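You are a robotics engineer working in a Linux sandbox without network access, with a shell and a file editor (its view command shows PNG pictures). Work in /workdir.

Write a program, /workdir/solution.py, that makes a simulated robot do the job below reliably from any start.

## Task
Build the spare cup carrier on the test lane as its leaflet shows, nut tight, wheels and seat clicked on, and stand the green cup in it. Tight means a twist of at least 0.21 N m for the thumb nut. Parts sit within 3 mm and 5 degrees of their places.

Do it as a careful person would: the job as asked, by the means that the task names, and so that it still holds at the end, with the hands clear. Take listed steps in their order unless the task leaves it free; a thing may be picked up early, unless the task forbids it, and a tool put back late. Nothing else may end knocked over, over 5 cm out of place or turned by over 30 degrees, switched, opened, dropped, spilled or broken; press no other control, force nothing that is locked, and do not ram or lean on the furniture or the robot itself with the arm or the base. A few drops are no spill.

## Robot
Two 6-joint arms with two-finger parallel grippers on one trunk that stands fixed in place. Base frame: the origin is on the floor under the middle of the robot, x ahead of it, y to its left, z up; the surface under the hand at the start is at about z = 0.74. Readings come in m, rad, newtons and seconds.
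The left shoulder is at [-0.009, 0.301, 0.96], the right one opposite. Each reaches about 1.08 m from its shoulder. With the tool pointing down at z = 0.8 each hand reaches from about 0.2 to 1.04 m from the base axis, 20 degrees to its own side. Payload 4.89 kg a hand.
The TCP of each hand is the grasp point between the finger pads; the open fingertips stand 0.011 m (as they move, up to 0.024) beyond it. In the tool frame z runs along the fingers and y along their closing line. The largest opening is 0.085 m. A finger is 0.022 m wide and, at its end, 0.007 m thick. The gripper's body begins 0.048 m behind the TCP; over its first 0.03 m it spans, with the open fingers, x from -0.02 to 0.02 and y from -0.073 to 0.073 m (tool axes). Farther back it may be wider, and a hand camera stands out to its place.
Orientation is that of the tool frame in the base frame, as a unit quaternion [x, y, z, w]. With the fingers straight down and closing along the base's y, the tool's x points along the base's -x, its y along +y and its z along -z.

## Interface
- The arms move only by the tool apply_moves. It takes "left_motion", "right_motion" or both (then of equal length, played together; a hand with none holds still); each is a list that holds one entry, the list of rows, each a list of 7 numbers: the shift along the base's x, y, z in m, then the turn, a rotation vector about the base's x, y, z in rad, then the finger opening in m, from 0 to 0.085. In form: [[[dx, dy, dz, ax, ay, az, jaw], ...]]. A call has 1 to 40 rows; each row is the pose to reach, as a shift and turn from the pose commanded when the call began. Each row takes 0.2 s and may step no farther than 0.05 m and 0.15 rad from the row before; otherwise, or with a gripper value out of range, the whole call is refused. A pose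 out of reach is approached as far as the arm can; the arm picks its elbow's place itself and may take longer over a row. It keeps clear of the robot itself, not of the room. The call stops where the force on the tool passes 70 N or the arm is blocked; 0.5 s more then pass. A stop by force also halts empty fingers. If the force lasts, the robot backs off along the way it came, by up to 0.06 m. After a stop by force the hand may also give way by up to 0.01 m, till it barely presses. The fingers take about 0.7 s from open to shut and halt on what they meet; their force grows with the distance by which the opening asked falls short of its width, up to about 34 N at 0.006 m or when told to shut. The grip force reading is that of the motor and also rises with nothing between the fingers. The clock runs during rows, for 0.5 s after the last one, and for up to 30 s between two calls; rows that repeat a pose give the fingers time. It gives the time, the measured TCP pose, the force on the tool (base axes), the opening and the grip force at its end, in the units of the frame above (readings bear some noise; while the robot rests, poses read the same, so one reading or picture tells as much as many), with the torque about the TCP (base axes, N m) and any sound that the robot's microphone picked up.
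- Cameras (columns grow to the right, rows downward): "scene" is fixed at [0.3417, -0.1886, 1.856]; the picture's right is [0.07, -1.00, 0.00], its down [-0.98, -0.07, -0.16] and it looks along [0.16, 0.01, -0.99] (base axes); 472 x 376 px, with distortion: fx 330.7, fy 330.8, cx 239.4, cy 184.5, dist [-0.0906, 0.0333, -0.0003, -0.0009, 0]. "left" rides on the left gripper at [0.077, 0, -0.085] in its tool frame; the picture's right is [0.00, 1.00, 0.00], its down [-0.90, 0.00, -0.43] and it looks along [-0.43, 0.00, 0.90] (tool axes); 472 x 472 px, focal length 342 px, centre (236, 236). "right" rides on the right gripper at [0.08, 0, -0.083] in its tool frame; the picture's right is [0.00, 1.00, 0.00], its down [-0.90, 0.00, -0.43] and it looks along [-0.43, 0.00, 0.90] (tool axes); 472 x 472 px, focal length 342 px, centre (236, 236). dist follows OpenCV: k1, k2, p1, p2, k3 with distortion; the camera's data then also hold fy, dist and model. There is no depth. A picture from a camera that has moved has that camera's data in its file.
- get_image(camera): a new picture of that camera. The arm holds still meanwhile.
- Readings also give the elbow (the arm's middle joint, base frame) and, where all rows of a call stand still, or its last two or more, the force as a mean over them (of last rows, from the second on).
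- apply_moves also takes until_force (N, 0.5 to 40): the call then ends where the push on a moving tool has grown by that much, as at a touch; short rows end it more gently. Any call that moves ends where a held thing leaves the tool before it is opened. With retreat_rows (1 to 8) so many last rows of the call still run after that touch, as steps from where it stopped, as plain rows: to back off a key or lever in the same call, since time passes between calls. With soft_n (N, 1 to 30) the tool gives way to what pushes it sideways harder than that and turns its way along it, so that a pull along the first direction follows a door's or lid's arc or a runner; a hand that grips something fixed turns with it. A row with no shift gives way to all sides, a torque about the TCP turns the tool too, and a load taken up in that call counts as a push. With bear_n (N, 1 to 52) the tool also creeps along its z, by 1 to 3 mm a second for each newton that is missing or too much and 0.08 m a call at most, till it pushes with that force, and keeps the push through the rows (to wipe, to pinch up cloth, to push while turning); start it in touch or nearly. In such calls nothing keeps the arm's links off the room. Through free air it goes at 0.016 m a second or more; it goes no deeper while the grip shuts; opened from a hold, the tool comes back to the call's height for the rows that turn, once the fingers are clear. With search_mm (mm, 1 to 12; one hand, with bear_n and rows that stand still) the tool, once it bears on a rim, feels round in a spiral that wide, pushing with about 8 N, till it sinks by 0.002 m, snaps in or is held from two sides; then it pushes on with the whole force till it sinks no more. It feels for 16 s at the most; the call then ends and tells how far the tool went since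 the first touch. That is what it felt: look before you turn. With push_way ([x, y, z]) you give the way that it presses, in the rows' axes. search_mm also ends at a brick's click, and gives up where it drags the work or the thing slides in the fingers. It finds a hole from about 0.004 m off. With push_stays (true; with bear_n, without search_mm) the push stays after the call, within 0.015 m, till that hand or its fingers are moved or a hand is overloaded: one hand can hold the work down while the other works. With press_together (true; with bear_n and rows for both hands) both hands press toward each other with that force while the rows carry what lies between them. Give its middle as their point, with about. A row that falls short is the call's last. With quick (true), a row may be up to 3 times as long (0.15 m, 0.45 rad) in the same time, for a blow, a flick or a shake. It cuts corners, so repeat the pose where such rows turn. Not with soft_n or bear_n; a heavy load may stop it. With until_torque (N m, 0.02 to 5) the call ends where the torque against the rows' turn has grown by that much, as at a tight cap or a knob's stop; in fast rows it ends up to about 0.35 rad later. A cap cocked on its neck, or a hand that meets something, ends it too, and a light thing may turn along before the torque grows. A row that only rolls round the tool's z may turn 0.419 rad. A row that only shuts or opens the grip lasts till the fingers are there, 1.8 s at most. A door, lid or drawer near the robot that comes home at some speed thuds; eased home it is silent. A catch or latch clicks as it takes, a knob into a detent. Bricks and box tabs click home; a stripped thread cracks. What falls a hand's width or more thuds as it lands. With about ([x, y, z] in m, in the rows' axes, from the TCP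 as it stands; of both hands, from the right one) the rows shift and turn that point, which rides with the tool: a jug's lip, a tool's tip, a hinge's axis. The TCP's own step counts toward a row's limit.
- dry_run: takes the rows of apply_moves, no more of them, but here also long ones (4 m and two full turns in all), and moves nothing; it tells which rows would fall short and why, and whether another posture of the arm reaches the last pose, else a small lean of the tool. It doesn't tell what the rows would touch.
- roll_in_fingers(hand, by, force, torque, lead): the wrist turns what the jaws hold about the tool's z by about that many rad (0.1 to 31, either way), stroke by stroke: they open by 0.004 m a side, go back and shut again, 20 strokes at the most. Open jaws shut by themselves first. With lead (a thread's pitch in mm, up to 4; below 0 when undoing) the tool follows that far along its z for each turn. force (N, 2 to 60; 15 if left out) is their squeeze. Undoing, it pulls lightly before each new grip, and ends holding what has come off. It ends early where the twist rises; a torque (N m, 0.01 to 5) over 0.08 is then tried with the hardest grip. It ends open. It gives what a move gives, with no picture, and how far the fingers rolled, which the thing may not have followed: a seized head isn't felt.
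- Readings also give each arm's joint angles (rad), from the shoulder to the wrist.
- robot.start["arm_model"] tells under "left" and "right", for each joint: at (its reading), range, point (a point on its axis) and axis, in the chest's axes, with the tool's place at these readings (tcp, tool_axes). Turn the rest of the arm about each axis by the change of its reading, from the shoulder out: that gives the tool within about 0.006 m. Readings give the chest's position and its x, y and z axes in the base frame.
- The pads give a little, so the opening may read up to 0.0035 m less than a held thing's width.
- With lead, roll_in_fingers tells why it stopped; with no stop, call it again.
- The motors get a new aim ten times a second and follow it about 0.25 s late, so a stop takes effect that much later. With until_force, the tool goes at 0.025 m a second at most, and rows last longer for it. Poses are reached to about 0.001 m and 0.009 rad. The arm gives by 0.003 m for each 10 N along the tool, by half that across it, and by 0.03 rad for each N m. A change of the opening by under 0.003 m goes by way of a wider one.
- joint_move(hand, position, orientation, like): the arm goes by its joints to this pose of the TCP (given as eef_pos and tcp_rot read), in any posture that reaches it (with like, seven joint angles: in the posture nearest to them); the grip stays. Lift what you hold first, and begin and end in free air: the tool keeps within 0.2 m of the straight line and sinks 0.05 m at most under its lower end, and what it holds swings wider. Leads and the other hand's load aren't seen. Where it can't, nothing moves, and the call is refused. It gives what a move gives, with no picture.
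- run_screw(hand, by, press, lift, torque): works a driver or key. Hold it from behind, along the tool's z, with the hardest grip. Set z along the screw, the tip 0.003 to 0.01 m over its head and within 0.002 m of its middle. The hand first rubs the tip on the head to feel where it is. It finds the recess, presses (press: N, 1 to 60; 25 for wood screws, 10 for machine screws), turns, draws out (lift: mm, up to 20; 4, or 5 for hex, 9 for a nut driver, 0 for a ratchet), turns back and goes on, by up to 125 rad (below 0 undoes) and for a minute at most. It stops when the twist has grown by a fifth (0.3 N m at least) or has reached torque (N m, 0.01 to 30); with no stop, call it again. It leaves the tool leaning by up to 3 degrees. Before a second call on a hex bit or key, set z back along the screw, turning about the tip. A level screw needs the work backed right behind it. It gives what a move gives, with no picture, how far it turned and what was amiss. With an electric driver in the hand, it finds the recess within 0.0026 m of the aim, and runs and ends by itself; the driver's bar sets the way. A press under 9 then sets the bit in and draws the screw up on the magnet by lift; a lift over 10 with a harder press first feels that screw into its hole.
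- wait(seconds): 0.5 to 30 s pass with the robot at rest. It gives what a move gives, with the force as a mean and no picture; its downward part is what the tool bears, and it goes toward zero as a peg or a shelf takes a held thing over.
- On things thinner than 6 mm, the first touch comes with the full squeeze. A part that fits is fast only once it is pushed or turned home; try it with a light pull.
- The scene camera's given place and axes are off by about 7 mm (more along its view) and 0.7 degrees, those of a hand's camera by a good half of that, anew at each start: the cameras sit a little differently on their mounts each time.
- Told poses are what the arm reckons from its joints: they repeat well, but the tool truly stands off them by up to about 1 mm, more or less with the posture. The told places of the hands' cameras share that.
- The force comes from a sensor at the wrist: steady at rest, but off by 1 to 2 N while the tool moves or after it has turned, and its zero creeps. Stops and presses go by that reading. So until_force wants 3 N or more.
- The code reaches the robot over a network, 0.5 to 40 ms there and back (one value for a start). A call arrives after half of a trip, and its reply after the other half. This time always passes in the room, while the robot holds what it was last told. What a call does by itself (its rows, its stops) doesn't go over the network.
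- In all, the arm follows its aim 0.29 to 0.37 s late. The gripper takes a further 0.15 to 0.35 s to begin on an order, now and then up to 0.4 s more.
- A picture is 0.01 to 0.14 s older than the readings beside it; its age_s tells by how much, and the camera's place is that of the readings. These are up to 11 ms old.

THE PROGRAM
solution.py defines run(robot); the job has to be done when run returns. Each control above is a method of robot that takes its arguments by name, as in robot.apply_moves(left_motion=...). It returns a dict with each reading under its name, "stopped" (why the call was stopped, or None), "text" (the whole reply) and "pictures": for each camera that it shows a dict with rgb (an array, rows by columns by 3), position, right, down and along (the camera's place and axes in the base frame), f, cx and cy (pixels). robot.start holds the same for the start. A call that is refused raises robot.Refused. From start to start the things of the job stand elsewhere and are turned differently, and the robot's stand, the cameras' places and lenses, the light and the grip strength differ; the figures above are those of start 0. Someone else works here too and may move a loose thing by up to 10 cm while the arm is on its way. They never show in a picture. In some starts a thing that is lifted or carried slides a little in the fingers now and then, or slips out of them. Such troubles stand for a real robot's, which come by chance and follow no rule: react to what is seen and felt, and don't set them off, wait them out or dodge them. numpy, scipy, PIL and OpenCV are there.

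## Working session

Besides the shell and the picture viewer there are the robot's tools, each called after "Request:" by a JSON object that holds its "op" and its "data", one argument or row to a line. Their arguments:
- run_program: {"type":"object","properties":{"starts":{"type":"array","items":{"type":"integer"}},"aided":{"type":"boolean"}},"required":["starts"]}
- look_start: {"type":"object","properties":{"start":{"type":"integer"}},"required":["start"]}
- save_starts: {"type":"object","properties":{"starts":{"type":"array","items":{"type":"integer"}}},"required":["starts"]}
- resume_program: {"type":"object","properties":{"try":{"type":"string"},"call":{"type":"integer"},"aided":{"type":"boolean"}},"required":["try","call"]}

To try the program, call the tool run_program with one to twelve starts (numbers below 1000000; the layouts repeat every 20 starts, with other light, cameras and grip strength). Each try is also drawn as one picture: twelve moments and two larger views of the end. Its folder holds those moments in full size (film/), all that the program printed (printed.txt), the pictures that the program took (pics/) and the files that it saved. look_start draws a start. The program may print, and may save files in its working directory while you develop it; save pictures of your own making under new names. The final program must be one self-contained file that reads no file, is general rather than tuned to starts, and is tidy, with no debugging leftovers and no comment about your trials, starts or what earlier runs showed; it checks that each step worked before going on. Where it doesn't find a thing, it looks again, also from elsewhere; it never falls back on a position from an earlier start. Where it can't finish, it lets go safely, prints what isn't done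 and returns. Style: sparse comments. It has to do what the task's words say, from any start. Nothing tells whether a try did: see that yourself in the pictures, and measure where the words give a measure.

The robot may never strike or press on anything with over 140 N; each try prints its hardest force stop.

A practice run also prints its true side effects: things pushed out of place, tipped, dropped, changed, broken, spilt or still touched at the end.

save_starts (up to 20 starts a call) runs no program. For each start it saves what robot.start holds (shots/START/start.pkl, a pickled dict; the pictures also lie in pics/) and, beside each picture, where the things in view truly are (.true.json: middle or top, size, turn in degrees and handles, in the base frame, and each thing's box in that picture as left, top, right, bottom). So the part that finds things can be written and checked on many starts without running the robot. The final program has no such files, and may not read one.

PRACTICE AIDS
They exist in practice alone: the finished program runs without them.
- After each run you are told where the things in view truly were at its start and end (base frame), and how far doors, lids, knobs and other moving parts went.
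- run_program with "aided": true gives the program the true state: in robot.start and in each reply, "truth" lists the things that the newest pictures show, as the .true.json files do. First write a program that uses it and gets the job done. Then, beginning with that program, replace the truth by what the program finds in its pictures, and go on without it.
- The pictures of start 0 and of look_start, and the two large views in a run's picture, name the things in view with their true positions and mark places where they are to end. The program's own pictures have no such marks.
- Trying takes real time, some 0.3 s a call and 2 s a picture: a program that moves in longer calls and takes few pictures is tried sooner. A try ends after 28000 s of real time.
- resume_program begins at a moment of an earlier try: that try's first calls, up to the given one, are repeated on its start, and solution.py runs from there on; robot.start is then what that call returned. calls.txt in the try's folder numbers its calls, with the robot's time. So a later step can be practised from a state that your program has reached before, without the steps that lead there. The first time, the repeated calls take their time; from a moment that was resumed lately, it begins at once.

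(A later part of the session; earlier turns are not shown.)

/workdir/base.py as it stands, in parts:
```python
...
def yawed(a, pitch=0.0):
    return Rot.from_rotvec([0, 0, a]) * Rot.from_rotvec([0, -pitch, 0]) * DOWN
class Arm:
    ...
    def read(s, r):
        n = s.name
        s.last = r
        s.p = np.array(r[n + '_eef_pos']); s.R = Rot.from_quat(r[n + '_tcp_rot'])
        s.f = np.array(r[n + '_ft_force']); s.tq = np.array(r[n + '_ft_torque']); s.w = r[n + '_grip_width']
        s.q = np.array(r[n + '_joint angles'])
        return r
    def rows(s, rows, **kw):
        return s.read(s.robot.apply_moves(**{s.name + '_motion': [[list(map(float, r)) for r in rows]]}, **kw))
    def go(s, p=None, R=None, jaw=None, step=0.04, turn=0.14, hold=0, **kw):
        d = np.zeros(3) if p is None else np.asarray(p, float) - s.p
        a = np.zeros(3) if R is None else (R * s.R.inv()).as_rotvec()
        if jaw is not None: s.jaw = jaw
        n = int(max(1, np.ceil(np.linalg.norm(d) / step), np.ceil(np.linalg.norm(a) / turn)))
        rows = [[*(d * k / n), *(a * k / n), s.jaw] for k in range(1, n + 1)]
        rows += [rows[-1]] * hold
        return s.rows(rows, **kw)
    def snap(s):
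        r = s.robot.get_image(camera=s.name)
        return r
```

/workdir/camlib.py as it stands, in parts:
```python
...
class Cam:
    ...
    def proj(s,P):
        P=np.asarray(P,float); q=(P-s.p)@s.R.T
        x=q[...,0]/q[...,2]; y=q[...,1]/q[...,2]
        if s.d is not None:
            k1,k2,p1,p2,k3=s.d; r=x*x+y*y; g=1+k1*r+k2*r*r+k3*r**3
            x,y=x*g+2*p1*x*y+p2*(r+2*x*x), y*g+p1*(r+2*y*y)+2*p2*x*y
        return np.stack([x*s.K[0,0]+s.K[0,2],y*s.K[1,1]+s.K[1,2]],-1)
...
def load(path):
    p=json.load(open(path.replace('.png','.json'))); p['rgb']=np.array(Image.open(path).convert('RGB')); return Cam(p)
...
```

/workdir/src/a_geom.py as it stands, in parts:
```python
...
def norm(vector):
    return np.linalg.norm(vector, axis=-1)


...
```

View /workdir/m1.png

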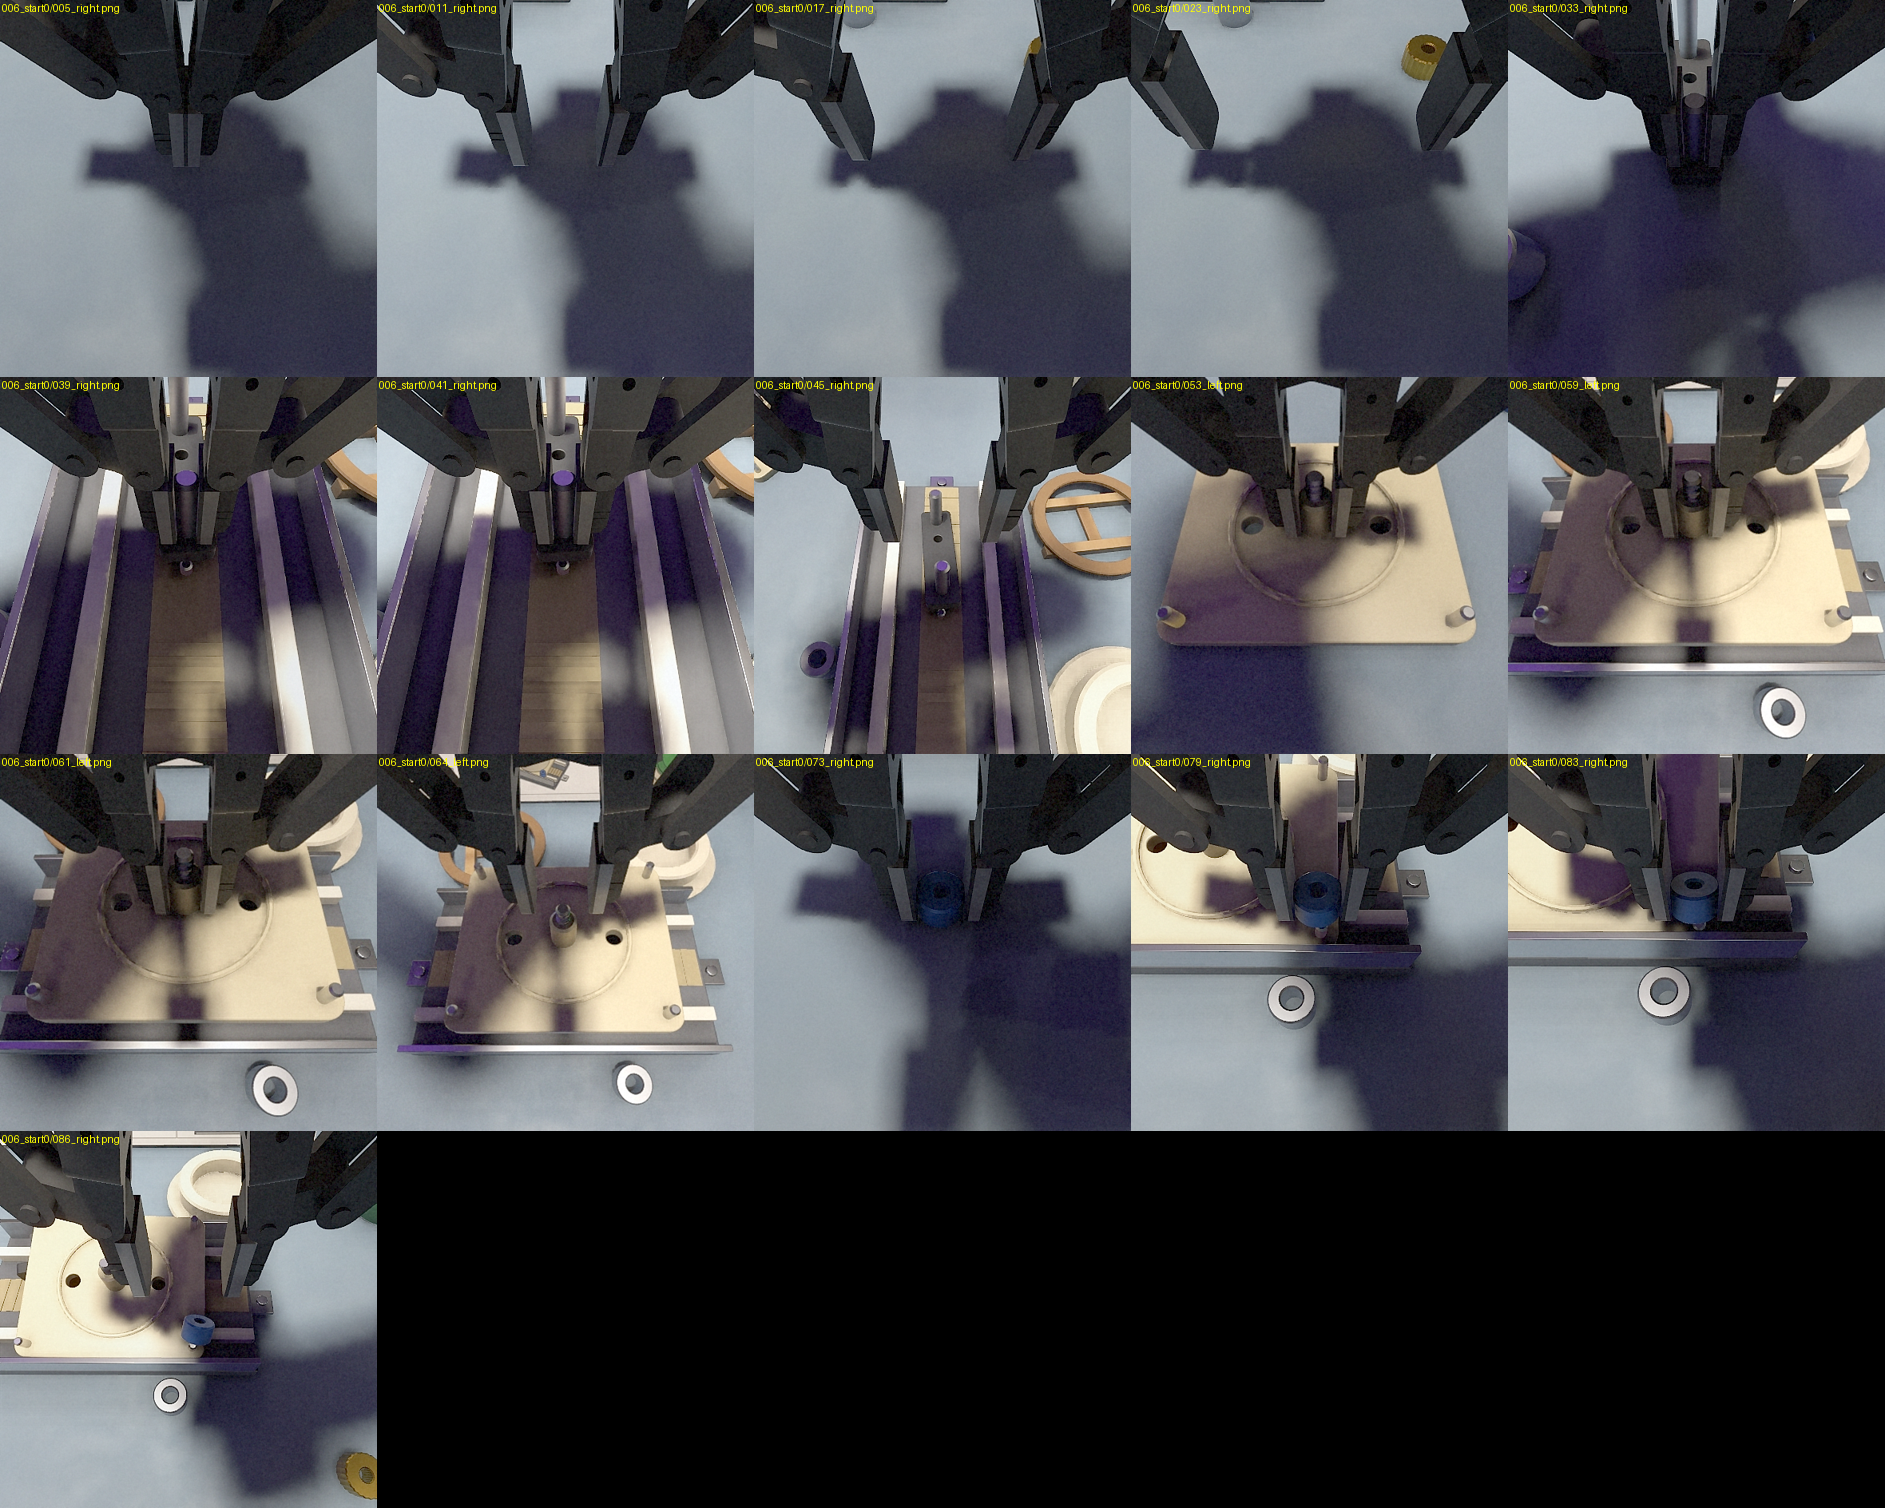

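View /workdir/runs/006_start0/film.png

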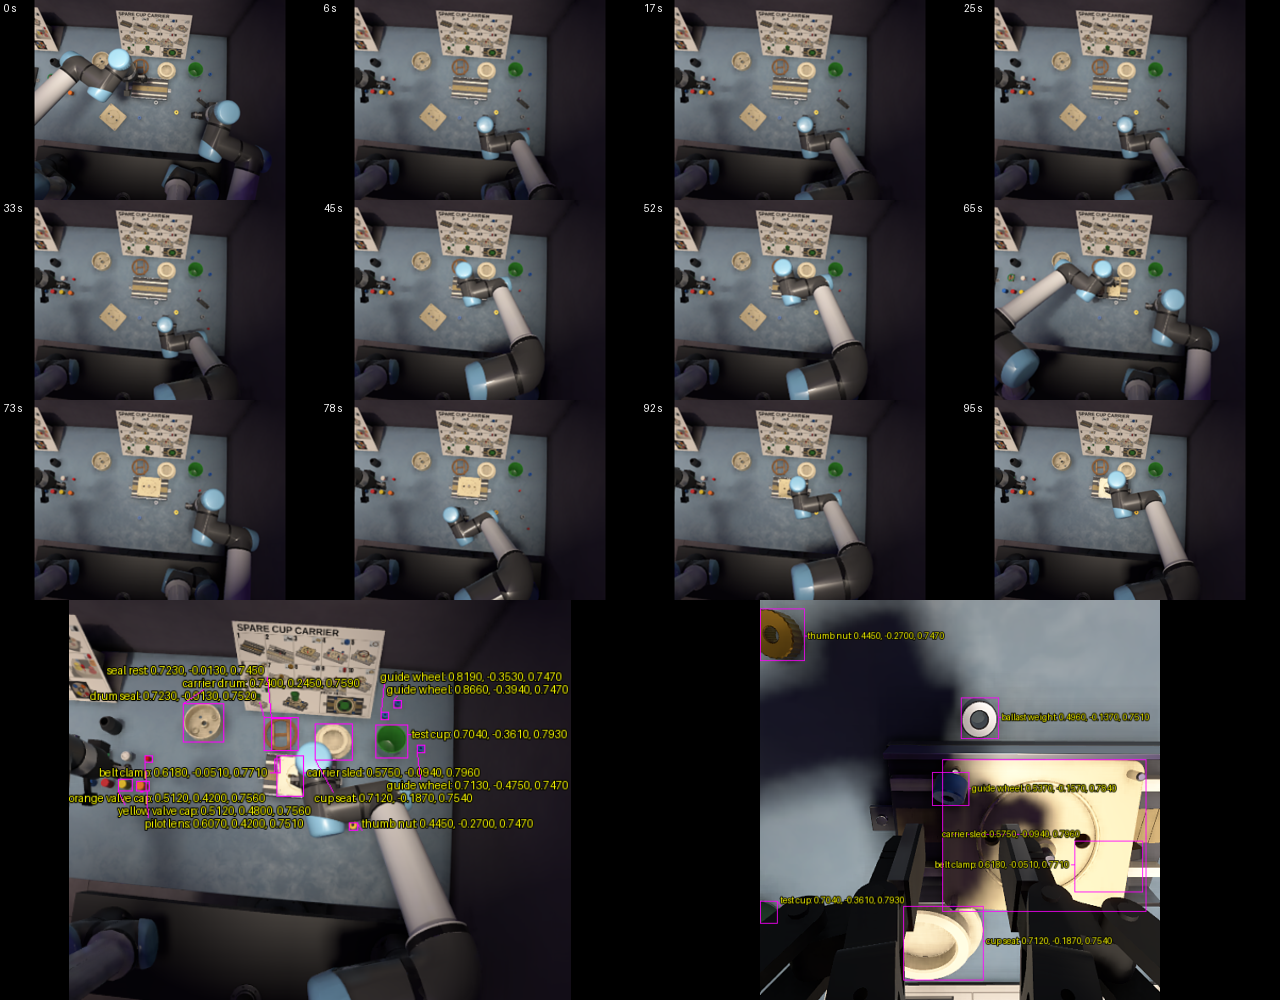

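```bash
cd /workdir; cat > ex2.py <<'E'
C=np.array([0.58225,-0.0897]); T=0.74
def say(A,tag,r=None):
    r=A.last; extra=[l[:150] for l in r['text'].split('\n') if not l.startswith(('left_','right_','chest','t:','left j','right j','stopped'))]
    print(tag,'t',r['t'],'p',((A.p-[*C,T])*1000).round(1),'f',A.f,'tq',A.tq,'w',A.w,'g',r[A.name+'_grasp_force'],'stop',(r['stopped'] or '')[:90],extra)
def exact(A,p,R=None):
    A.go(p,R); A.go(p,R)
def tr(A,name,xy):
    r=A.snap(); t=min([t for t in r['truth'] if name in t['name']],key=lambda t:np.linalg.norm(np.array(t['centre'][:2])-xy))
    print('   truth',t['name'],t['centre'],t['yaw'],t['tilt'],t['foot_top_z']); return t
def pick(A,name,xy,yaw,tip,opening,zup=0.87,off=(0,0),rel=False):
    R=yawed(np.radians(yaw))
    A.go([A.p[0],A.p[1],max(A.p[2],0.9)]); A.go([*xy,0.9],R,opening); t0=tr(A,name,xy)
    A.go([*xy,T+tip+0.075]); t=tr(A,name,xy)
    if np.linalg.norm(np.array(t['centre'][:2])-xy)>0.003:
        xy=t['centre'][:2]
        if rel: R=yawed(np.radians(t['yaw']))
    xy=np.array(xy)+off
    A.go([*xy,T+tip+0.075],R)
    exact(A,[*xy,T+tip+0.024],R); say(A,'down')
    A.go(jaw=0); say(A,'grip')
    A.go([*xy,zup]); say(A,'lift')
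def put(A,xy,yaw,zend,hover,opening,force=8,press=0,tag='',search=True):
    R=yawed(np.radians(yaw))
    A.go([*xy,A.p[2]],R); exact(A,[*xy,T+zend+hover],R); say(A,tag+' hover'); A.snap()
    A.go([*xy,T+zend-0.004],step=0.004,until_force=force); say(A,tag+' touch (want %.1f)'%(zend*1000))
    if search and A.p[2]-T>zend+0.002:
        A.go(hold=5,bear_n=press or 10,search_mm=4); say(A,'search')
    elif press:
        A.go(hold=5,bear_n=press); say(A,'press')
    if opening:
        A.go(jaw=opening); say(A,'open'); A.go([*xy,0.88]); tr(A,tag,xy)
def run(robot):
    L = Arm(robot, 'left'); A = Arm(robot, 'right')
    L.go([0.5, 0.35, 1.0])
    pick(A,'clamp',[0.5179,-0.4363],54,0.0015,0.042,rel=True)
    put(A,C,90,0.0144+0.0015+0.024,0.015,0.036,tag='clamp')
    A.go([0.45,-0.35,1.0],yawed(0))
    pick(L,'sled',[0.3835,0.1284],-124.45+90,0.009,0.035)
    put(L,C,0,0.0235+0.009+0.024,0.04,0.026,tag='sled')
    L.go([0.5, 0.35, 1.0])
    for xy,o in (([0.3921,-0.0421],[-0.05,-0.06]),([0.713,-0.475],[0.05,-0.06])):
        pick(A,'wheel',xy,0,0.003,0.04)
        put(A,C+o,0,0.0295+0.003+0.024,0.02,0.032,press=20,tag='wheel')
    A.go([0.45,-0.35,1.0],yawed(0))
    pick(L,'drum seal',[0.7231,-0.0122],0,0.0095,0.028,off=(0,0.051))
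    put(L,C+[0,0.051],0,0.0295+0.024-0.0005,0.045,0.02,force=5,tag='drum seal',search=False)
    pick(L,'carrier drum',[0.7403,0.245],-139.26+90,0.006,0.038,zup=0.89)
    put(L,C,0,0.0345+0.006+0.024,0.04,0.033,tag='carrier drum')
    L.go([0.5, 0.35, 1.0])
    pick(A,'nut',[0.4447,-0.2699],0,0.002,0.045)
    put(A,C,0,0.0515+0.002+0.024,0.022,0,force=5,tag='nut',search=False)
    for k in range(3):
        A.read(robot.roll_in_fingers(hand='right',by=25,lead=1.5,torque=0.3)); say(A,'roll'); print(A.last['text'][-400:]); tr(A,'nut',C)
E
cat base.py ex2.py > solution.py
```

```text
(no output)
```

Request:
{"op": "run_program", "data": {
  "starts": [0],
  "aided": true
}}

```text
start 0: the program ran to its end; ended at 341 s after 137 calls; force stops 0; side effects: none; picture: runs/007_start0/film.png
truly, at the start (base frame, m): belt clamp middle [0.518, -0.436, 0.761], turned 54.0 degrees; carrier sled middle [0.383, 0.128, 0.761], turned -124.0 degrees; drum seal middle [0.723, -0.013, 0.752], turned -83.0 degrees; carrier drum middle [0.74, 0.245, 0.759], turned -139.0 degrees; ballast weight middle [0.496, -0.137, 0.751], turned -125.0 degrees; sensor slug middle [0.595, -0.409, 0.753], turned 137.0 degrees; ballast weight middle [0.43, -0.435, 0.751], turned 8.0 degrees; sensor slug middle [0.359, -0.475, 0.753], turned 48.0 degrees; test cup middle [0.704, -0.361, 0.793], turned 147.0 degrees; guide wheel middle [0.866, -0.394, 0.747], turned -52.0 degrees; guide wheel middle [0.392, -0.042, 0.747], turned 163.0 degrees; guide wheel middle [0.713, -0.475, 0.747], turned 23.0 degrees; guide wheel middle [0.819, -0.353, 0.747], turned -7.0 degrees; thumb nut middle [0.445, -0.27, 0.747], turned 50.0 degrees; cup seat middle [0.712, -0.187, 0.754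], turned 93.0 degrees; seal rest middle [0.723, -0.013, 0.745], turned -83.0 degrees
truly, at the end (base frame, m): belt clamp middle [0.582, -0.09, 0.775], turned 88.0 degrees; carrier sled middle [0.583, -0.09, 0.785], turned -92.0 degrees; carrier drum middle [0.583, -0.09, 0.795], turned -92.0 degrees; ballast weight middle [0.496, -0.137, 0.751], turned -125.0 degrees; test cup middle [0.701, -0.278, 0.793], turned 94.0 degrees; guide wheel middle [0.866, -0.394, 0.747], turned -52.0 degrees; guide wheel middle [0.53, -0.148, 0.779], turned 161.0 degrees; guide wheel middle [0.713, -0.475, 0.747], turned 23.0 degrees; guide wheel middle [0.819, -0.353, 0.747], turned -7.0 degrees; thumb nut middle [0.583, -0.09, 0.801], turned 27.0 degrees; cup seat middle [0.712, -0.187, 0.754], turned 94.0 degrees; seal rest middle [0.724, -0.012, 0.745], turned -83.0 degrees; orange valve cap middle [0.512, 0.42, 0.756], turned 90.0 degrees; yellow valve cap middle [0.512, 0.48, 0.756], turned 90.0 degrees; pilot lens middle [0.607, 0.42, 0.751], turned 90.0 degrees; diffuser middle [0.607, 0.49, 0.753], turned 90.0 degrees
ver t 177.0 p [-0.4 -0.9 99.8] f [ 0.9  0.1 -0.3] tq [-0.02  0.12  0.01] w 0.0276 g 34.0 stop  ['hardest press of base, trunk or arm so far: 53 N', 'stops so far: 6']
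nut touch (want 77.5) t 178.5 p [-0.4  0.1 87.8] f [0.5 0.1 0.5] tq [0.01 0.   0.01] w 0.0272 g 33.3 stop stopped in row 5 (right hand): the force on the tool changed by as much as was asked; the  ['hardest press of base, trunk or arm so far: 53 N', 'stops so far: 6']
roll t 242.0 p [-0.9 -0.1 85.4] f [-5.2  2.8 -1.7] tq [-0.39 -0.62  0.09] w 0.0412 g 0.0 stop  ['hardest press of base, trunk or arm so far: 53 N', 'stops so far: 6', 'fingers rolled: 17.977', 'strokes: 7']
58]
right_ft_torque: [-0.39, -0.62, 0.09]
right_grip_width: 0.0412
right_grasp_force: 0.0
right_joint angles: [0.347, 0.517, 0.0, 1.789, 2.316, 1.576, 2.623]
right_elbow: [0.2552, -0.3418, 1.33]
chest position: [-0.0001, -0.0002, 0.9599]
chest axes: [[1.0, 0.0, 0.0], [0.0, 1.0, 0.0], [0.0, 0.0, 1.0]]
hardest press of base, trunk or arm so far: 53 N
stops so far: 6
fingers rolled: 17.977
strokes: 7
   truth thumb nut [0.582, -0.09, 0.805] 96.0 0 [0.798, 0.812]
roll t 304.2 p [ 0.  -0.2 83.4] f [-4.7  2.6 -1.8] tq [-0.38 -0.53  0.1 ] w 0.0412 g 0.1 stop  ['hardest press of base, trunk or arm so far: 53 N', 'stops so far: 6', 'fingers rolled: 15.708', 'strokes: 6']
.78]
right_ft_torque: [-0.38, -0.53, 0.1]
right_grip_width: 0.0412
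right_grasp_force: 0.1
right_joint angles: [0.344, 0.522, 0.0, 1.784, 2.307, 1.567, 2.621]
right_elbow: [0.2571, -0.342, 1.328]
chest position: [-0.0001, -0.0002, 0.9599]
chest axes: [[1.0, 0.0, 0.0], [0.0, 1.0, 0.0], [0.0, 0.0, 1.0]]
hardest press of base, trunk or arm so far: 53 N
stops so far: 6
fingers rolled: 15.708
strokes: 6
   truth thumb nut [0.582, -0.09, 0.802] -84.0 0 [0.795, 0.809]
roll t 341.1 p [-0.3 -0.5 82.5] f [-0.3 -0.1 -0.4] tq [ 0.   -0.07  0.  ] w 0.0416 g 0.1 stop the twist at the wrist rose to the torque asked for ['hardest press of base, trunk or arm so far: 53 N', 'stops so far: 6', 'fingers rolled: 4.503', 'strokes: 4']
0.0416
right_grasp_force: 0.1
right_joint angles: [0.344, 0.524, 0.0, 1.787, 2.313, 1.569, 0.183]
right_elbow: [0.2571, -0.342, 1.328]
chest position: [-0.0001, -0.0002, 0.9599]
chest axes: [[1.0, 0.0, 0.0], [0.0, 1.0, 0.0], [0.0, 0.0, 1.0]]
hardest press of base, trunk or arm so far: 53 N
stops so far: 6
fingers rolled: 4.503
strokes: 4
stopped: the twist at the wrist rose to the torque asked for
   truth thumb nut [0.583, -0.09, 0.801] 27.0 0 [0.794, 0.808]
```

```bash
cd /workdir; d=$(ls -d runs/* | tail -1); cat $d/printed.txt; tail -1 $d/calls.txt
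```

```text
   truth belt clamp [0.518, -0.436, 0.761] 54.0 0 [0.74, 0.782]
   truth belt clamp [0.518, -0.436, 0.761] 54.0 0 [0.74, 0.782]
down t 9.2 p [ -63.8 -346.8   25.7] f [ 2.1 -1.1  0.6] tq [ 0.16  0.26 -0.05] w 0.0424 g 0.1 stop  []
grip t 10.9 p [ -63.8 -346.8   25.8] f [ 2.  -1.7  1. ] tq [ 0.2   0.25 -0.05] w 0.026 g 34.3 stop  []
lift t 12.1 p [ -64.3 -346.6  129.4] f [ 2.6 -1.6 -0.8] tq [ 0.21  0.32 -0.05] w 0.026 g 33.6 stop  []
clamp hover t 18.0 p [ 0.1 -0.4 54.7] f [ 3.5 -2.8  0.3] tq [ 0.37  0.38 -0.08] w 0.026 g 33.7 stop  []
clamp touch (want 39.9) t 19.9 p [-0.4 -0.1 40.1] f [0.7 0.3 0.3] tq [-0.06  0.08  0.  ] w 0.026 g 34.2 stop stopped in row 5 (right hand): the force on the tool changed by as much as was asked; the  []
open t 21.1 p [-0.4 -0.1 40.1] f [0.6 0.1 0.2] tq [-0.02  0.08 -0.01] w 0.0359 g 0.0 stop  []
   truth belt clamp [0.582, -0.09, 0.775] 90.0 0 [0.754, 0.796]
   truth carrier sled [0.383, 0.128, 0.761] -124.0 0 [0.74, 0.781]
   truth carrier sled [0.383, 0.128, 0.761] -124.0 0 [0.74, 0.781]
down t 31.7 p [-198.3  218.5   32.2] f [-0.1  1.   0. ] tq [-0.15  0.03 -0.03] w 0.0355 g 0.0 stop  []
grip t 33.1 p [-198.4  218.5   32.3] f [0.1 1.9 0.6] tq [-0.12  0.15 -0.01] w 0.016 g 33.6 stop  []
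lift t 34.2 p [-198.9  217.9  129.7] f [-0.4  0.6 -2. ] tq [-0.1  -0.03 -0.04] w 0.016 g 33.9 stop  []
sled hover t 38.0 p [-0.   0.2 95.9] f [-0.4 -0.1 -1.7] tq [ 0.01 -0.05  0.01] w 0.016 g 33.9 stop  []
sled touch (want 56.5) t 41.1 p [ 0.4 -0.2 56.8] f [ 0.9 -0.5  0.8] tq [0.1  0.07 0.01] w 0.016 g 33.9 stop stopped in row 11 (left hand): the force on the tool changed by as much as was asked; the  []
open t 42.3 p [ 0.4 -0.3 56.8] f [0.8 0.1 0.7] tq [-0.01  0.11  0.01] w 0.026 g 0.1 stop  []
   truth carrier sled [0.582, -0.09, 0.785] -90.0 0 [0.764, 0.806]
   truth guide wheel [0.392, -0.042, 0.747] 163.0 0 [0.74, 0.754]
   truth guide wheel [0.392, -0.042, 0.747] 163.0 0 [0.74, 0.754]
down t 53.4 p [-190.2   47.6   26.8] f [-3.1  2.6 -0.7] tq [-0.37 -0.36  0.07] w 0.0401 g 0.1 stop  []
grip t 54.6 p [-190.2   47.6   26.7] f [-3.1  2.8 -0.7] tq [-0.41 -0.36  0.06] w 0.0213 g 34.0 stop  []
lift t 55.8 p [-189.5   47.7  130. ] f [-3.2  2.3 -1.6] tq [-0.33 -0.38  0.05] w 0.0213 g 33.6 stop  []
wheel hover t 59.1 p [-49.8 -60.   76.7] f [-3.4  2.4 -0.8] tq [-0.34 -0.4   0.07] w 0.0213 g 33.6 stop  []
wheel touch (want 56.5) t 61.2 p [-49.9 -59.9  58.3] f [0.8 0.4 0.2] tq [ 0.02  0.03 -0.01] w 0.0213 g 33.8 stop stopped in row 7 (right hand): the force on the tool changed by as much as was asked; the  ['heard: snap']
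press t 63.0 p [-49.8 -59.8  57.9] f [-4.  -1.8 19.5] tq [-0.04  0.18 -0.02] w 0.0213 g 33.9 stop  []
open t 64.6 p [-49.8 -59.9  57.9] f [ 0.3  0.  -0.1] tq [0.01 0.06 0.  ] w 0.0325 g 0.0 stop  []
   truth guide wheel [0.533, -0.15, 0.779] 164.0 0 [0.772, 0.786]
   truth guide wheel [0.713, -0.475, 0.747] 23.0 0 [0.74, 0.754]
   truth guide wheel [0.713, -0.475, 0.747] 23.0 0 [0.74, 0.754]
down t 74.6 p [ 125.  -348.5  112.3] f [ 0.  -0.2 -0.4] tq [ 0.02  0.   -0.01] w 0.0405 g 0.1 stop stopped in row 3 (right hand): the arm was blocked (hand on something outside); the comman ['the right forearm leant on something, up to 27 N', 'stops so far: 5']
grip t 75.8 p [ 125.  -350.6  113.4] f [-0.1 -0.2 -0.7] tq [ 0.03 -0.01  0.  ] w 0.0 g 24.3 stop  ['the right forearm leant on something, up to 16 N', 'stops so far: 5']
lift t 76.6 p [ 124.  -350.8  113.3] f [ 0.2 -0.7 -0.5] tq [0.1  0.02 0.01] w 0.0 g 24.1 stop stopped in row 1 (right hand): the arm was blocked (forearm on something outside); the com ['the right forearm leant on something, up to 58 N', 'hardest press of base, trunk or arm so far: 53 N', 'stops so far: 6']
wheel hover t 82.1 p [ 50.2 -59.3  77.3] f [ 0.  -0.1 -0.4] tq [0.01 0.   0.01] w 0.0 g 24.0 stop  ['hardest press of base, trunk or arm so far: 53 N', 'stops so far: 6']
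wheel touch (want 56.5) t 83.7 p [ 50.5 -60.3  68.3] f [0.1 0.4 1. ] tq [-0.05  0.04  0.  ] w 0.0 g 24.1 stop stopped in row 5 (right hand): the force on the tool changed by as much as was asked; the  ['hardest press of base, trunk or arm so far: 53 N', 'stops so far: 6']
search t 100.8 p [ 52.1 -63.1  68.2] f [0.7 4.  7.8] tq [ 0.08  0.05 -0.01] w 0.0 g 24.3 stop  ['the right tool went since the first touch: [0.0015, -0.0028, 0.0]', 'hardest press of base, trunk or arm so far: 53 N', 'stops so far: 6']
open t 102.7 p [ 51.9 -63.2  68.1] f [0.3 0.2 0.3] tq [-0.05  0.03 -0.01] w 0.0319 g 0.1 stop  ['hardest press of base, trunk or arm so far: 53 N', 'stops so far: 6']
   truth guide wheel [0.533, -0.15, 0.779] 163.0 0 [0.772, 0.786]
   truth drum seal [0.723, -0.013, 0.752] -83.0 0 [0.75, 0.755]
   truth drum seal [0.723, -0.013, 0.752] -83.0 0 [0.75, 0.755]
down t 114.8 p [141.2 128.2  33.7] f [ 0.2 -0.2 -0.5] tq [0.01 0.03 0.01] w 0.0279 g 0.1 stop  ['hardest press of base, trunk or arm so far: 53 N', 'stops so far: 6']
grip t 116.0 p [141.2 128.2  33.7] f [ 0.4 -0.3 -0.6] tq [0.05 0.06 0.  ] w 0.0127 g 33.5 stop  ['hardest press of base, trunk or arm so far: 53 N', 'stops so far: 6']
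lift t 117.2 p [141.2 128.6 129.5] f [ 0.4 -0.2 -0.6] tq [0.05 0.05 0.01] w 0.0127 g 34.0 stop  ['hardest press of base, trunk or arm so far: 53 N', 'stops so far: 6']
drum seal hover t 120.4 p [ 0.3 51.4 98.1] f [ 0.8  0.1 -0.8] tq [-0.01  0.11  0.01] w 0.0127 g 33.9 stop  ['hardest press of base, trunk or arm so far: 53 N', 'stops so far: 6']
drum seal touch (want 53.0) t 122.6 p [ 0.5 50.7 75. ] f [-0.3  0.1  1.2] tq [ 0.03 -0.06  0.01] w 0.0127 g 34.3 stop stopped in row 8 (left hand): the force on the tool changed by as much as was asked; the c ['hardest press of base, trunk or arm so far: 53 N', 'stops so far: 6']
open t 123.8 p [ 0.4 51.1 75.1] f [-1.1  2.2  1.2] tq [ 0.03 -0.12 -0.01] w 0.0199 g 0.0 stop  ['hardest press of base, trunk or arm so far: 53 N', 'stops so far: 6']
   truth drum seal [0.583, -0.091, 0.774] -82.0 0 [0.771, 0.776]
   truth carrier drum [0.74, 0.245, 0.759] -139.0 0 [0.74, 0.778]
   truth carrier drum [0.74, 0.245, 0.759] -139.0 0 [0.74, 0.778]
down t 131.7 p [157.8 334.9  30.3] f [0.1 1.4 0.3] tq [-0.18  0.05 -0.07] w 0.0376 g 0.1 stop  ['hardest press of base, trunk or arm so far: 53 N', 'stops so far: 6']
grip t 132.9 p [157.8 334.9  30.3] f [0.2 1.4 0.3] tq [-0.32  0.25 -0.06] w 0.0256 g 33.9 stop  ['hardest press of base, trunk or arm so far: 53 N', 'stops so far: 6']
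lift t 134.2 p [158.1 334.1 149.7] f [-0.2  0.8 -1.5] tq [-0.14  0.01 -0.05] w 0.0256 g 34.0 stop  ['hardest press of base, trunk or arm so far: 53 N', 'stops so far: 6']
carrier drum hover t 138.6 p [  0.2   0.3 104.5] f [-0.7 -0.4 -0.9] tq [ 0.06 -0.11  0.  ] w 0.0256 g 33.9 stop  ['hardest press of base, trunk or arm so far: 53 N', 'stops so far: 6']
carrier drum touch (want 64.5) t 141.7 p [ 0.  -0.7 66.8] f [0.  0.8 1.9] tq [-0.14  0.09  0.01] w 0.0256 g 33.8 stop stopped in row 12 (left hand): the force on the tool changed by as much as was asked; the  ['hardest press of base, trunk or arm so far: 53 N', 'stops so far: 6']
search t 158.9 p [ 1.   1.7 64.5] f [ -9.  -10.2   5.8] tq [-0.13  0.35  0.12] w 0.0256 g 33.9 stop  ['the left tool went since the first touch: [0.0008, 0.0023, -0.0024]', 'hardest press of base, trunk or arm so far: 53 N', 'stops so far: 6']
open t 160.9 p [ 0.4  1.5 64.3] f [ 0.4  0.2 -0.2] tq [-0.05  0.13  0.01] w 0.0325 g 0.0 stop  ['hardest press of base, trunk or arm so far: 53 N', 'stops so far: 6']
   truth carrier drum [0.583, -0.088, 0.795] -90.0 0 [0.776, 0.814]
   truth thumb nut [0.445, -0.27, 0.747] 50.0 0 [0.74, 0.754]
   truth thumb nut [0.445, -0.27, 0.747] 50.0 0 [0.74, 0.754]
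down t 171.0 p [-137.4 -180.6   26.1] f [0.8 0.4 0.6] tq [-0.06  0.12  0.01] w 0.0448 g 0.0 stop  ['hardest press of base, trunk or arm so far: 53 N', 'stops so far: 6']
grip t 172.4 p [-137.4 -180.6   26.2] f [1.  0.1 0.8] tq [-0.03  0.15 -0.01] w 0.0276 g 34.1 stop  ['hardest press of base, trunk or arm so far: 53 N', 'stops so far: 6']
lift t 173.6 p [-137.6 -180.3  130.2] f [ 0.6  0.  -0.7] tq [-0.02  0.09 -0.01] w 0.0276 g 33.8 stop  ['hardest press of base, trunk or arm so far: 53 N', 'stops so far: 6']
nut hover t 177.0 p [-0.4 -0.9 99.8] f [ 0.9  0.1 -0.3] tq [-0.02  0.12  0.01] w 0.0276 g 34.0 stop  ['hardest press of base, trunk or arm so far: 53 N', 'stops so far: 6']
nut touch (want 77.5) t 178.5 p [-0.4  0.1 87.8] f [0.5 0.1 0.5] tq [0.01 0.   0.01] w 0.0272 g 33.3 stop stopped in row 5 (right hand): the force on the tool changed by as much as was asked; the  ['hardest press of base, trunk or arm so far: 53 N', 'stops so far: 6']
roll t 242.0 p [-0.9 -0.1 85.4] f [-5.2  2.8 -1.7] tq [-0.39 -0.62  0.09] w 0.0412 g 0.0 stop  ['hardest press of base, trunk or arm so far: 53 N', 'stops so far: 6', 'fingers rolled: 17.977', 'strokes: 7']
58]
right_ft_torque: [-0.39, -0.62, 0.09]
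right_grip_width: 0.0412
right_grasp_force: 0.0
right_joint angles: [0.347, 0.517, 0.0, 1.789, 2.316, 1.576, 2.623]
right_elbow: [0.2552, -0.3418, 1.33]
chest position: [-0.0001, -0.0002, 0.9599]
chest axes: [[1.0, 0.0, 0.0], [0.0, 1.0, 0.0], [0.0, 0.0, 1.0]]
hardest press of base, trunk or arm so far: 53 N
stops so far: 6
fingers rolled: 17.977
strokes: 7
   truth thumb nut [0.582, -0.09, 0.805] 96.0 0 [0.798, 0.812]
roll t 304.2 p [ 0.  -0.2 83.4] f [-4.7  2.6 -1.8] tq [-0.38 -0.53  0.1 ] w 0.0412 g 0.1 stop  ['hardest press of base, trunk or arm so far: 53 N', 'stops so far: 6', 'fingers rolled: 15.708', 'strokes: 6']
.78]
right_ft_torque: [-0.38, -0.53, 0.1]
right_grip_width: 0.0412
right_grasp_force: 0.1
right_joint angles: [0.344, 0.522, 0.0, 1.784, 2.307, 1.567, 2.621]
right_elbow: [0.2571, -0.342, 1.328]
chest position: [-0.0001, -0.0002, 0.9599]
chest axes: [[1.0, 0.0, 0.0], [0.0, 1.0, 0.0], [0.0, 0.0, 1.0]]
hardest press of base, trunk or arm so far: 53 N
stops so far: 6
fingers rolled: 15.708
strokes: 6
   truth thumb nut [0.582, -0.09, 0.802] -84.0 0 [0.795, 0.809]
roll t 341.1 p [-0.3 -0.5 82.5] f [-0.3 -0.1 -0.4] tq [ 0.   -0.07  0.  ] w 0.0416 g 0.1 stop the twist at the wrist rose to the torque asked for ['hardest press of base, trunk or arm so far: 53 N', 'stops so far: 6', 'fingers rolled: 4.503', 'strokes: 4']
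0.0416
right_grasp_force: 0.1
right_joint angles: [0.344, 0.524, 0.0, 1.787, 2.313, 1.569, 0.183]
right_elbow: [0.2571, -0.342, 1.328]
chest position: [-0.0001, -0.0002, 0.9599]
chest axes: [[1.0, 0.0, 0.0], [0.0, 1.0, 0.0], [0.0, 0.0, 1.0]]
hardest press of base, trunk or arm so far: 53 N
stops so far: 6
fingers rolled: 4.503
strokes: 4
stopped: the twist at the wrist rose to the torque asked for
   truth thumb nut [0.583, -0.09, 0.801] 27.0 0 [0.794, 0.808]
137 341.1 s get_image
```

```bash
cd /workdir; cat > room.py <<'E'
from camlib import *
ims=[]
for i in range(20):
    c=load(f'shots/{i}/pics/000_scene.png')
    X,Y=np.meshgrid(np.arange(1.4,0.1,-0.0035),np.arange(0.6,-0.8,-0.0035),indexing='ij')
    uv=(c.proj(np.stack([X,Y,0.74+0*X],-1))-0.5).astype('float32')
    im=cv2.remap(c.rgb,uv[...,0],uv[...,1],cv2.INTER_LINEAR); im=(255*(im/255.)**0.6).astype('uint8')
    for k in np.arange(0,1.41,0.1):
        j=int(round(k/0.0035))
        if j<im.shape[0]: im[j,::5]=(0,255,0)
        if j<im.shape[1]: im[::5,j]=(255,0,0) if abs(k-0.6)<.01 else (0,255,0)
    cv2.putText(im,str(i),(5,15),0,0.5,(255,255,0)); ims.append(im)
Image.fromarray(np.vstack([np.hstack(ims[i:i+5]) for i in range(0,20,5)])).save('m1.png')
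E
python3 room.py
```

```text
(no output)
```

View /workdir/m1.png

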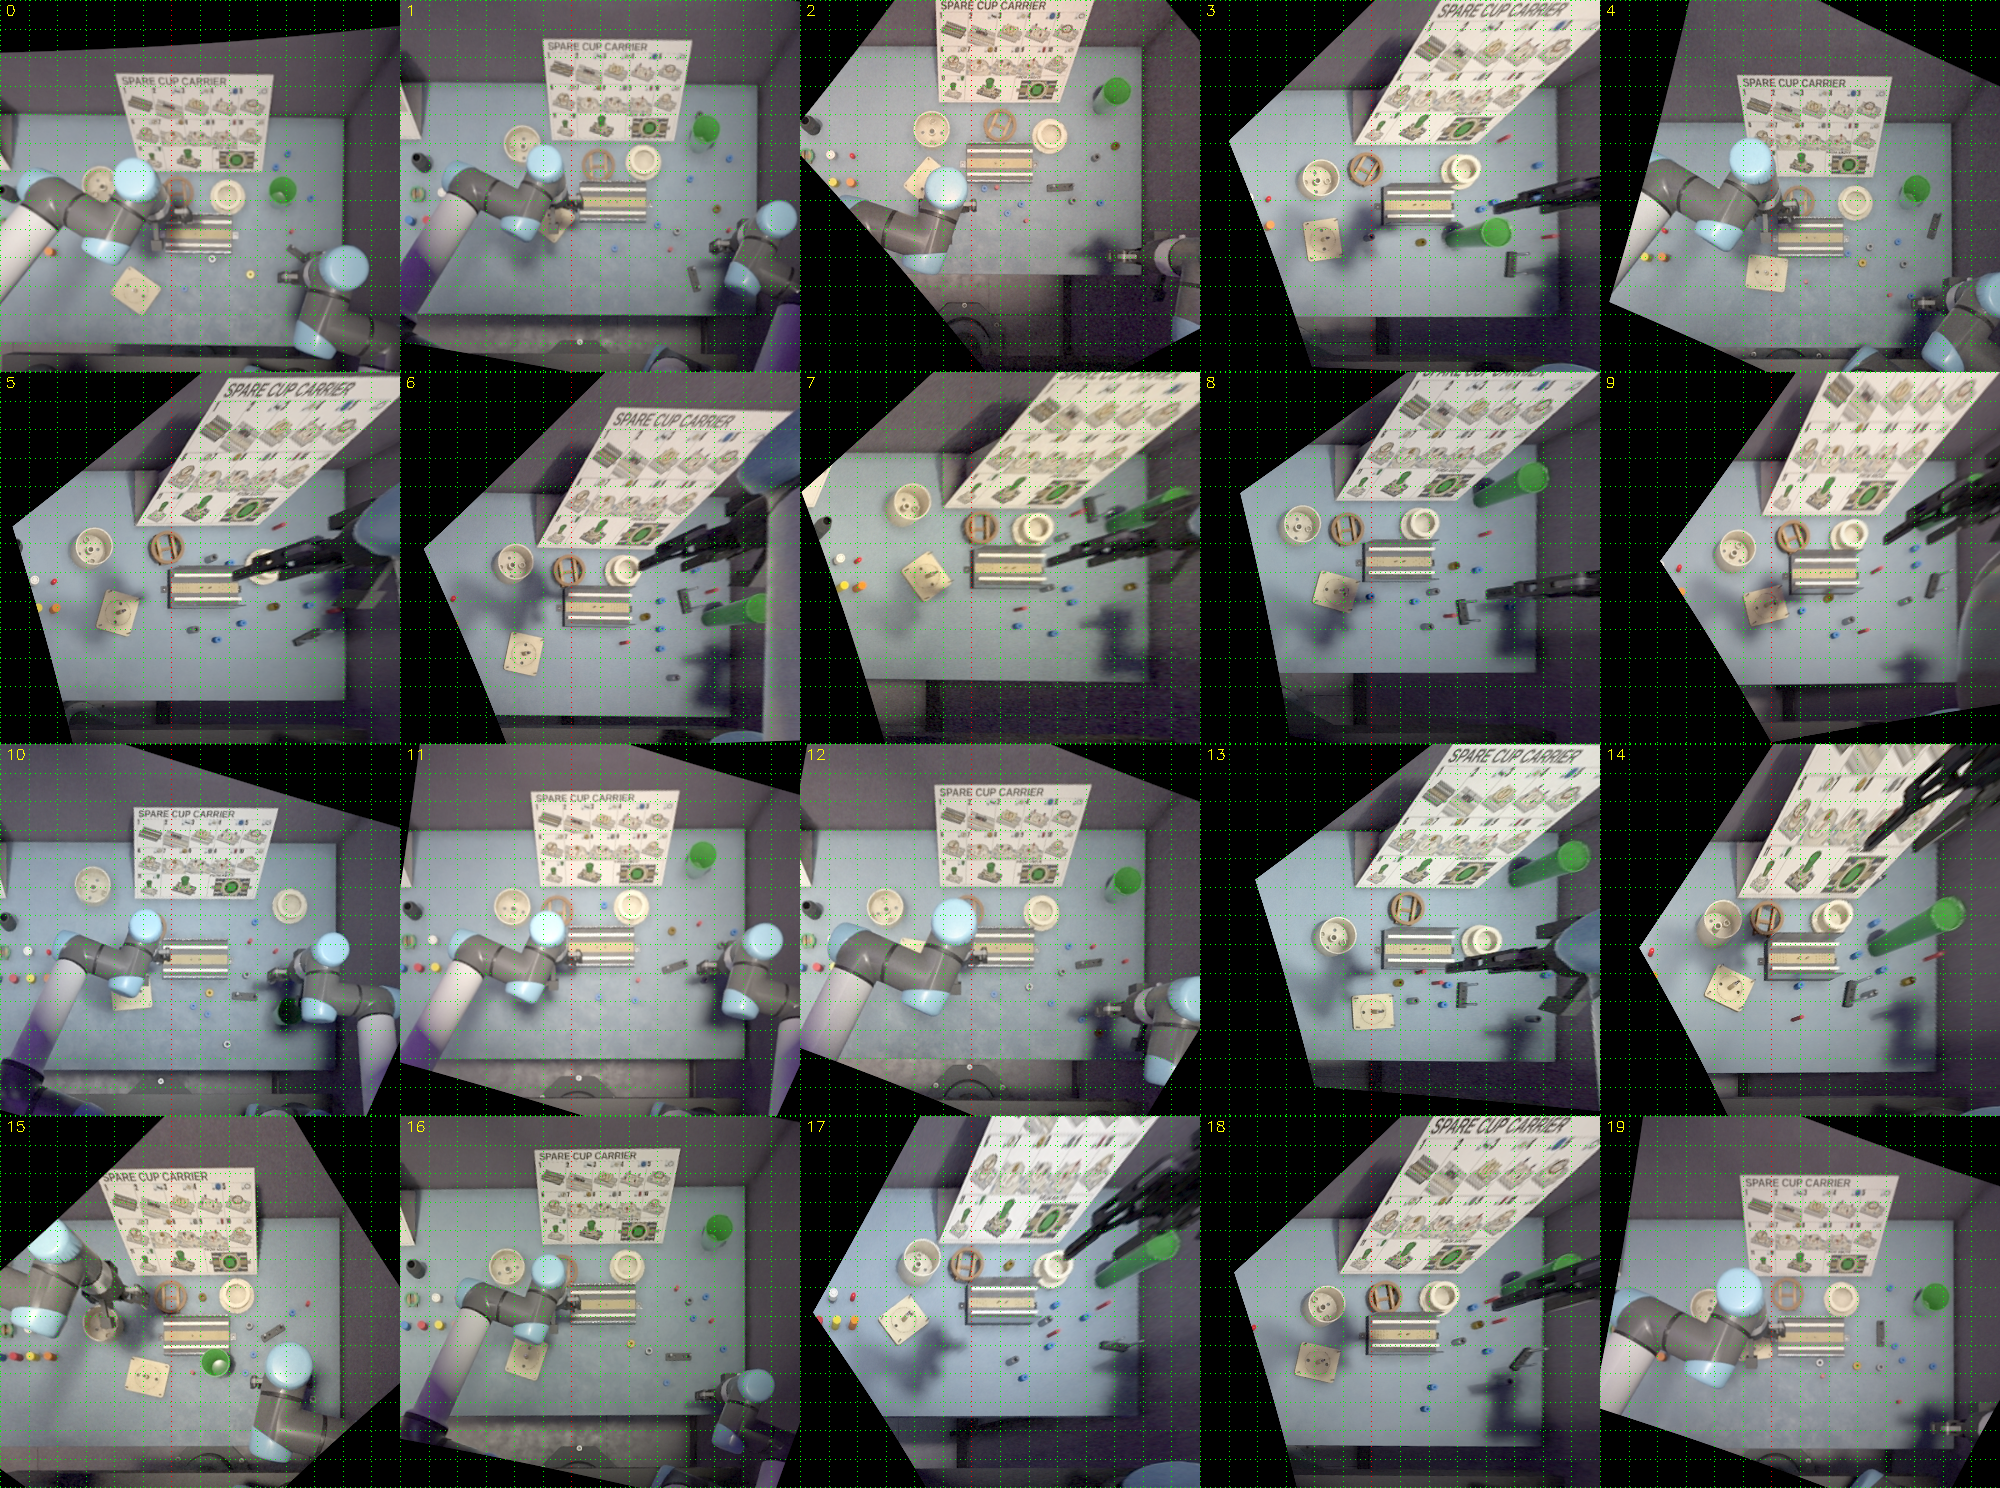

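```bash
cd /workdir; python3 - <<'E'
s=open('ex2.py').read()
s=s[:s.index('def run(')]+'''
def run(robot):
    A = Arm(robot, 'right') if 'right_eef_pos' in robot.start else None
    if A is None:
        robot.start = robot.wait(seconds=0.5); A = Arm(robot, 'right')
    A.jaw=0.041
    A.go([*C,0.9]); A.go(None,yawed(0))
    p0=A.p.copy()
    for d in [(0,0,0),(0,0,0),(1,0,0),(1,0,0),(1,0,0),(-1,0,0),(-1,0,0),(-1,0,0),(0,1,0),(0,1,0),(0,-1,0),(0,-1,0),(0,0,-10),(0,0,-10),(0,0,10),(0,0,10),(0.3,0,0),(0.3,0,0),(0.3,0,0),(0,0,0),(50,0,0),(0,0,0),(-50,0,0),(0,0,0)]:
        p0=p0+np.array(d)/1000
        A.rows([[*(np.array(d)/1000*0.99999),0,0,0,A.jaw]]); print(d,((A.p-p0)*1000).round(1),A.R.as_quat().round(3))
    u=np.array([np.cos(np.radians(88)),np.sin(np.radians(88))]); v=np.array([-u[1],u[0]]); D=np.array([0.5828,-0.0897])
    pick(A,'weight',[0.496,-0.1373],0,0.008,0.04)
    put(A,D+0.033*u,88,0.0395+0.008+0.024,0.027,0.031,tag='weight')
    pick(A,'slug',[0.595,-0.409],0,0.012,0.03,zup=0.9)
    put(A,D+0.0387*v,0,0.0395+0.012+0.024,0.015,0.02,tag='slug')
    pick(A,'seat',[0.7123,-0.187],0,0.014,0.03,zup=0.9,off=(0,0.04))
    put(A,D+[0,0.04],0,0.0735-0.005+0.014+0.024,0.015,0.022,tag='seat',search=False)
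    A.go([*D,0.87],jaw=0); A.go(jaw=0)
    A.go([*D,0.83],step=0.004,until_force=10); say(A,'seat touch')
    A.go(hold=5,bear_n=25); say(A,'seat press'); A.go([*D,0.9]); tr(A,'seat',D)
    t=tr(A,'cup',D) ; xy=np.array([0.701,-0.278])
    A.go([*D,0.93],jaw=0.025); A.go([xy[0],xy[1]+0.041,0.93]); A.snap()
    exact(A,[xy[0],xy[1]+0.041,T+0.088+0.024]); say(A,'cup down'); A.go(jaw=0); say(A,'cup grip'); tr(A,'test cup',xy)
    A.go([xy[0],xy[1]+0.041,0.99]); say(A,'cup up'); tr(A,'test cup',xy)
    A.go([D[0],D[1]+0.041,0.99]); t=tr(A,'test cup',D)
'''
open('ex3.py','w').write(s)
E
cat base.py ex3.py > solution.py
```

```text
(no output)
```

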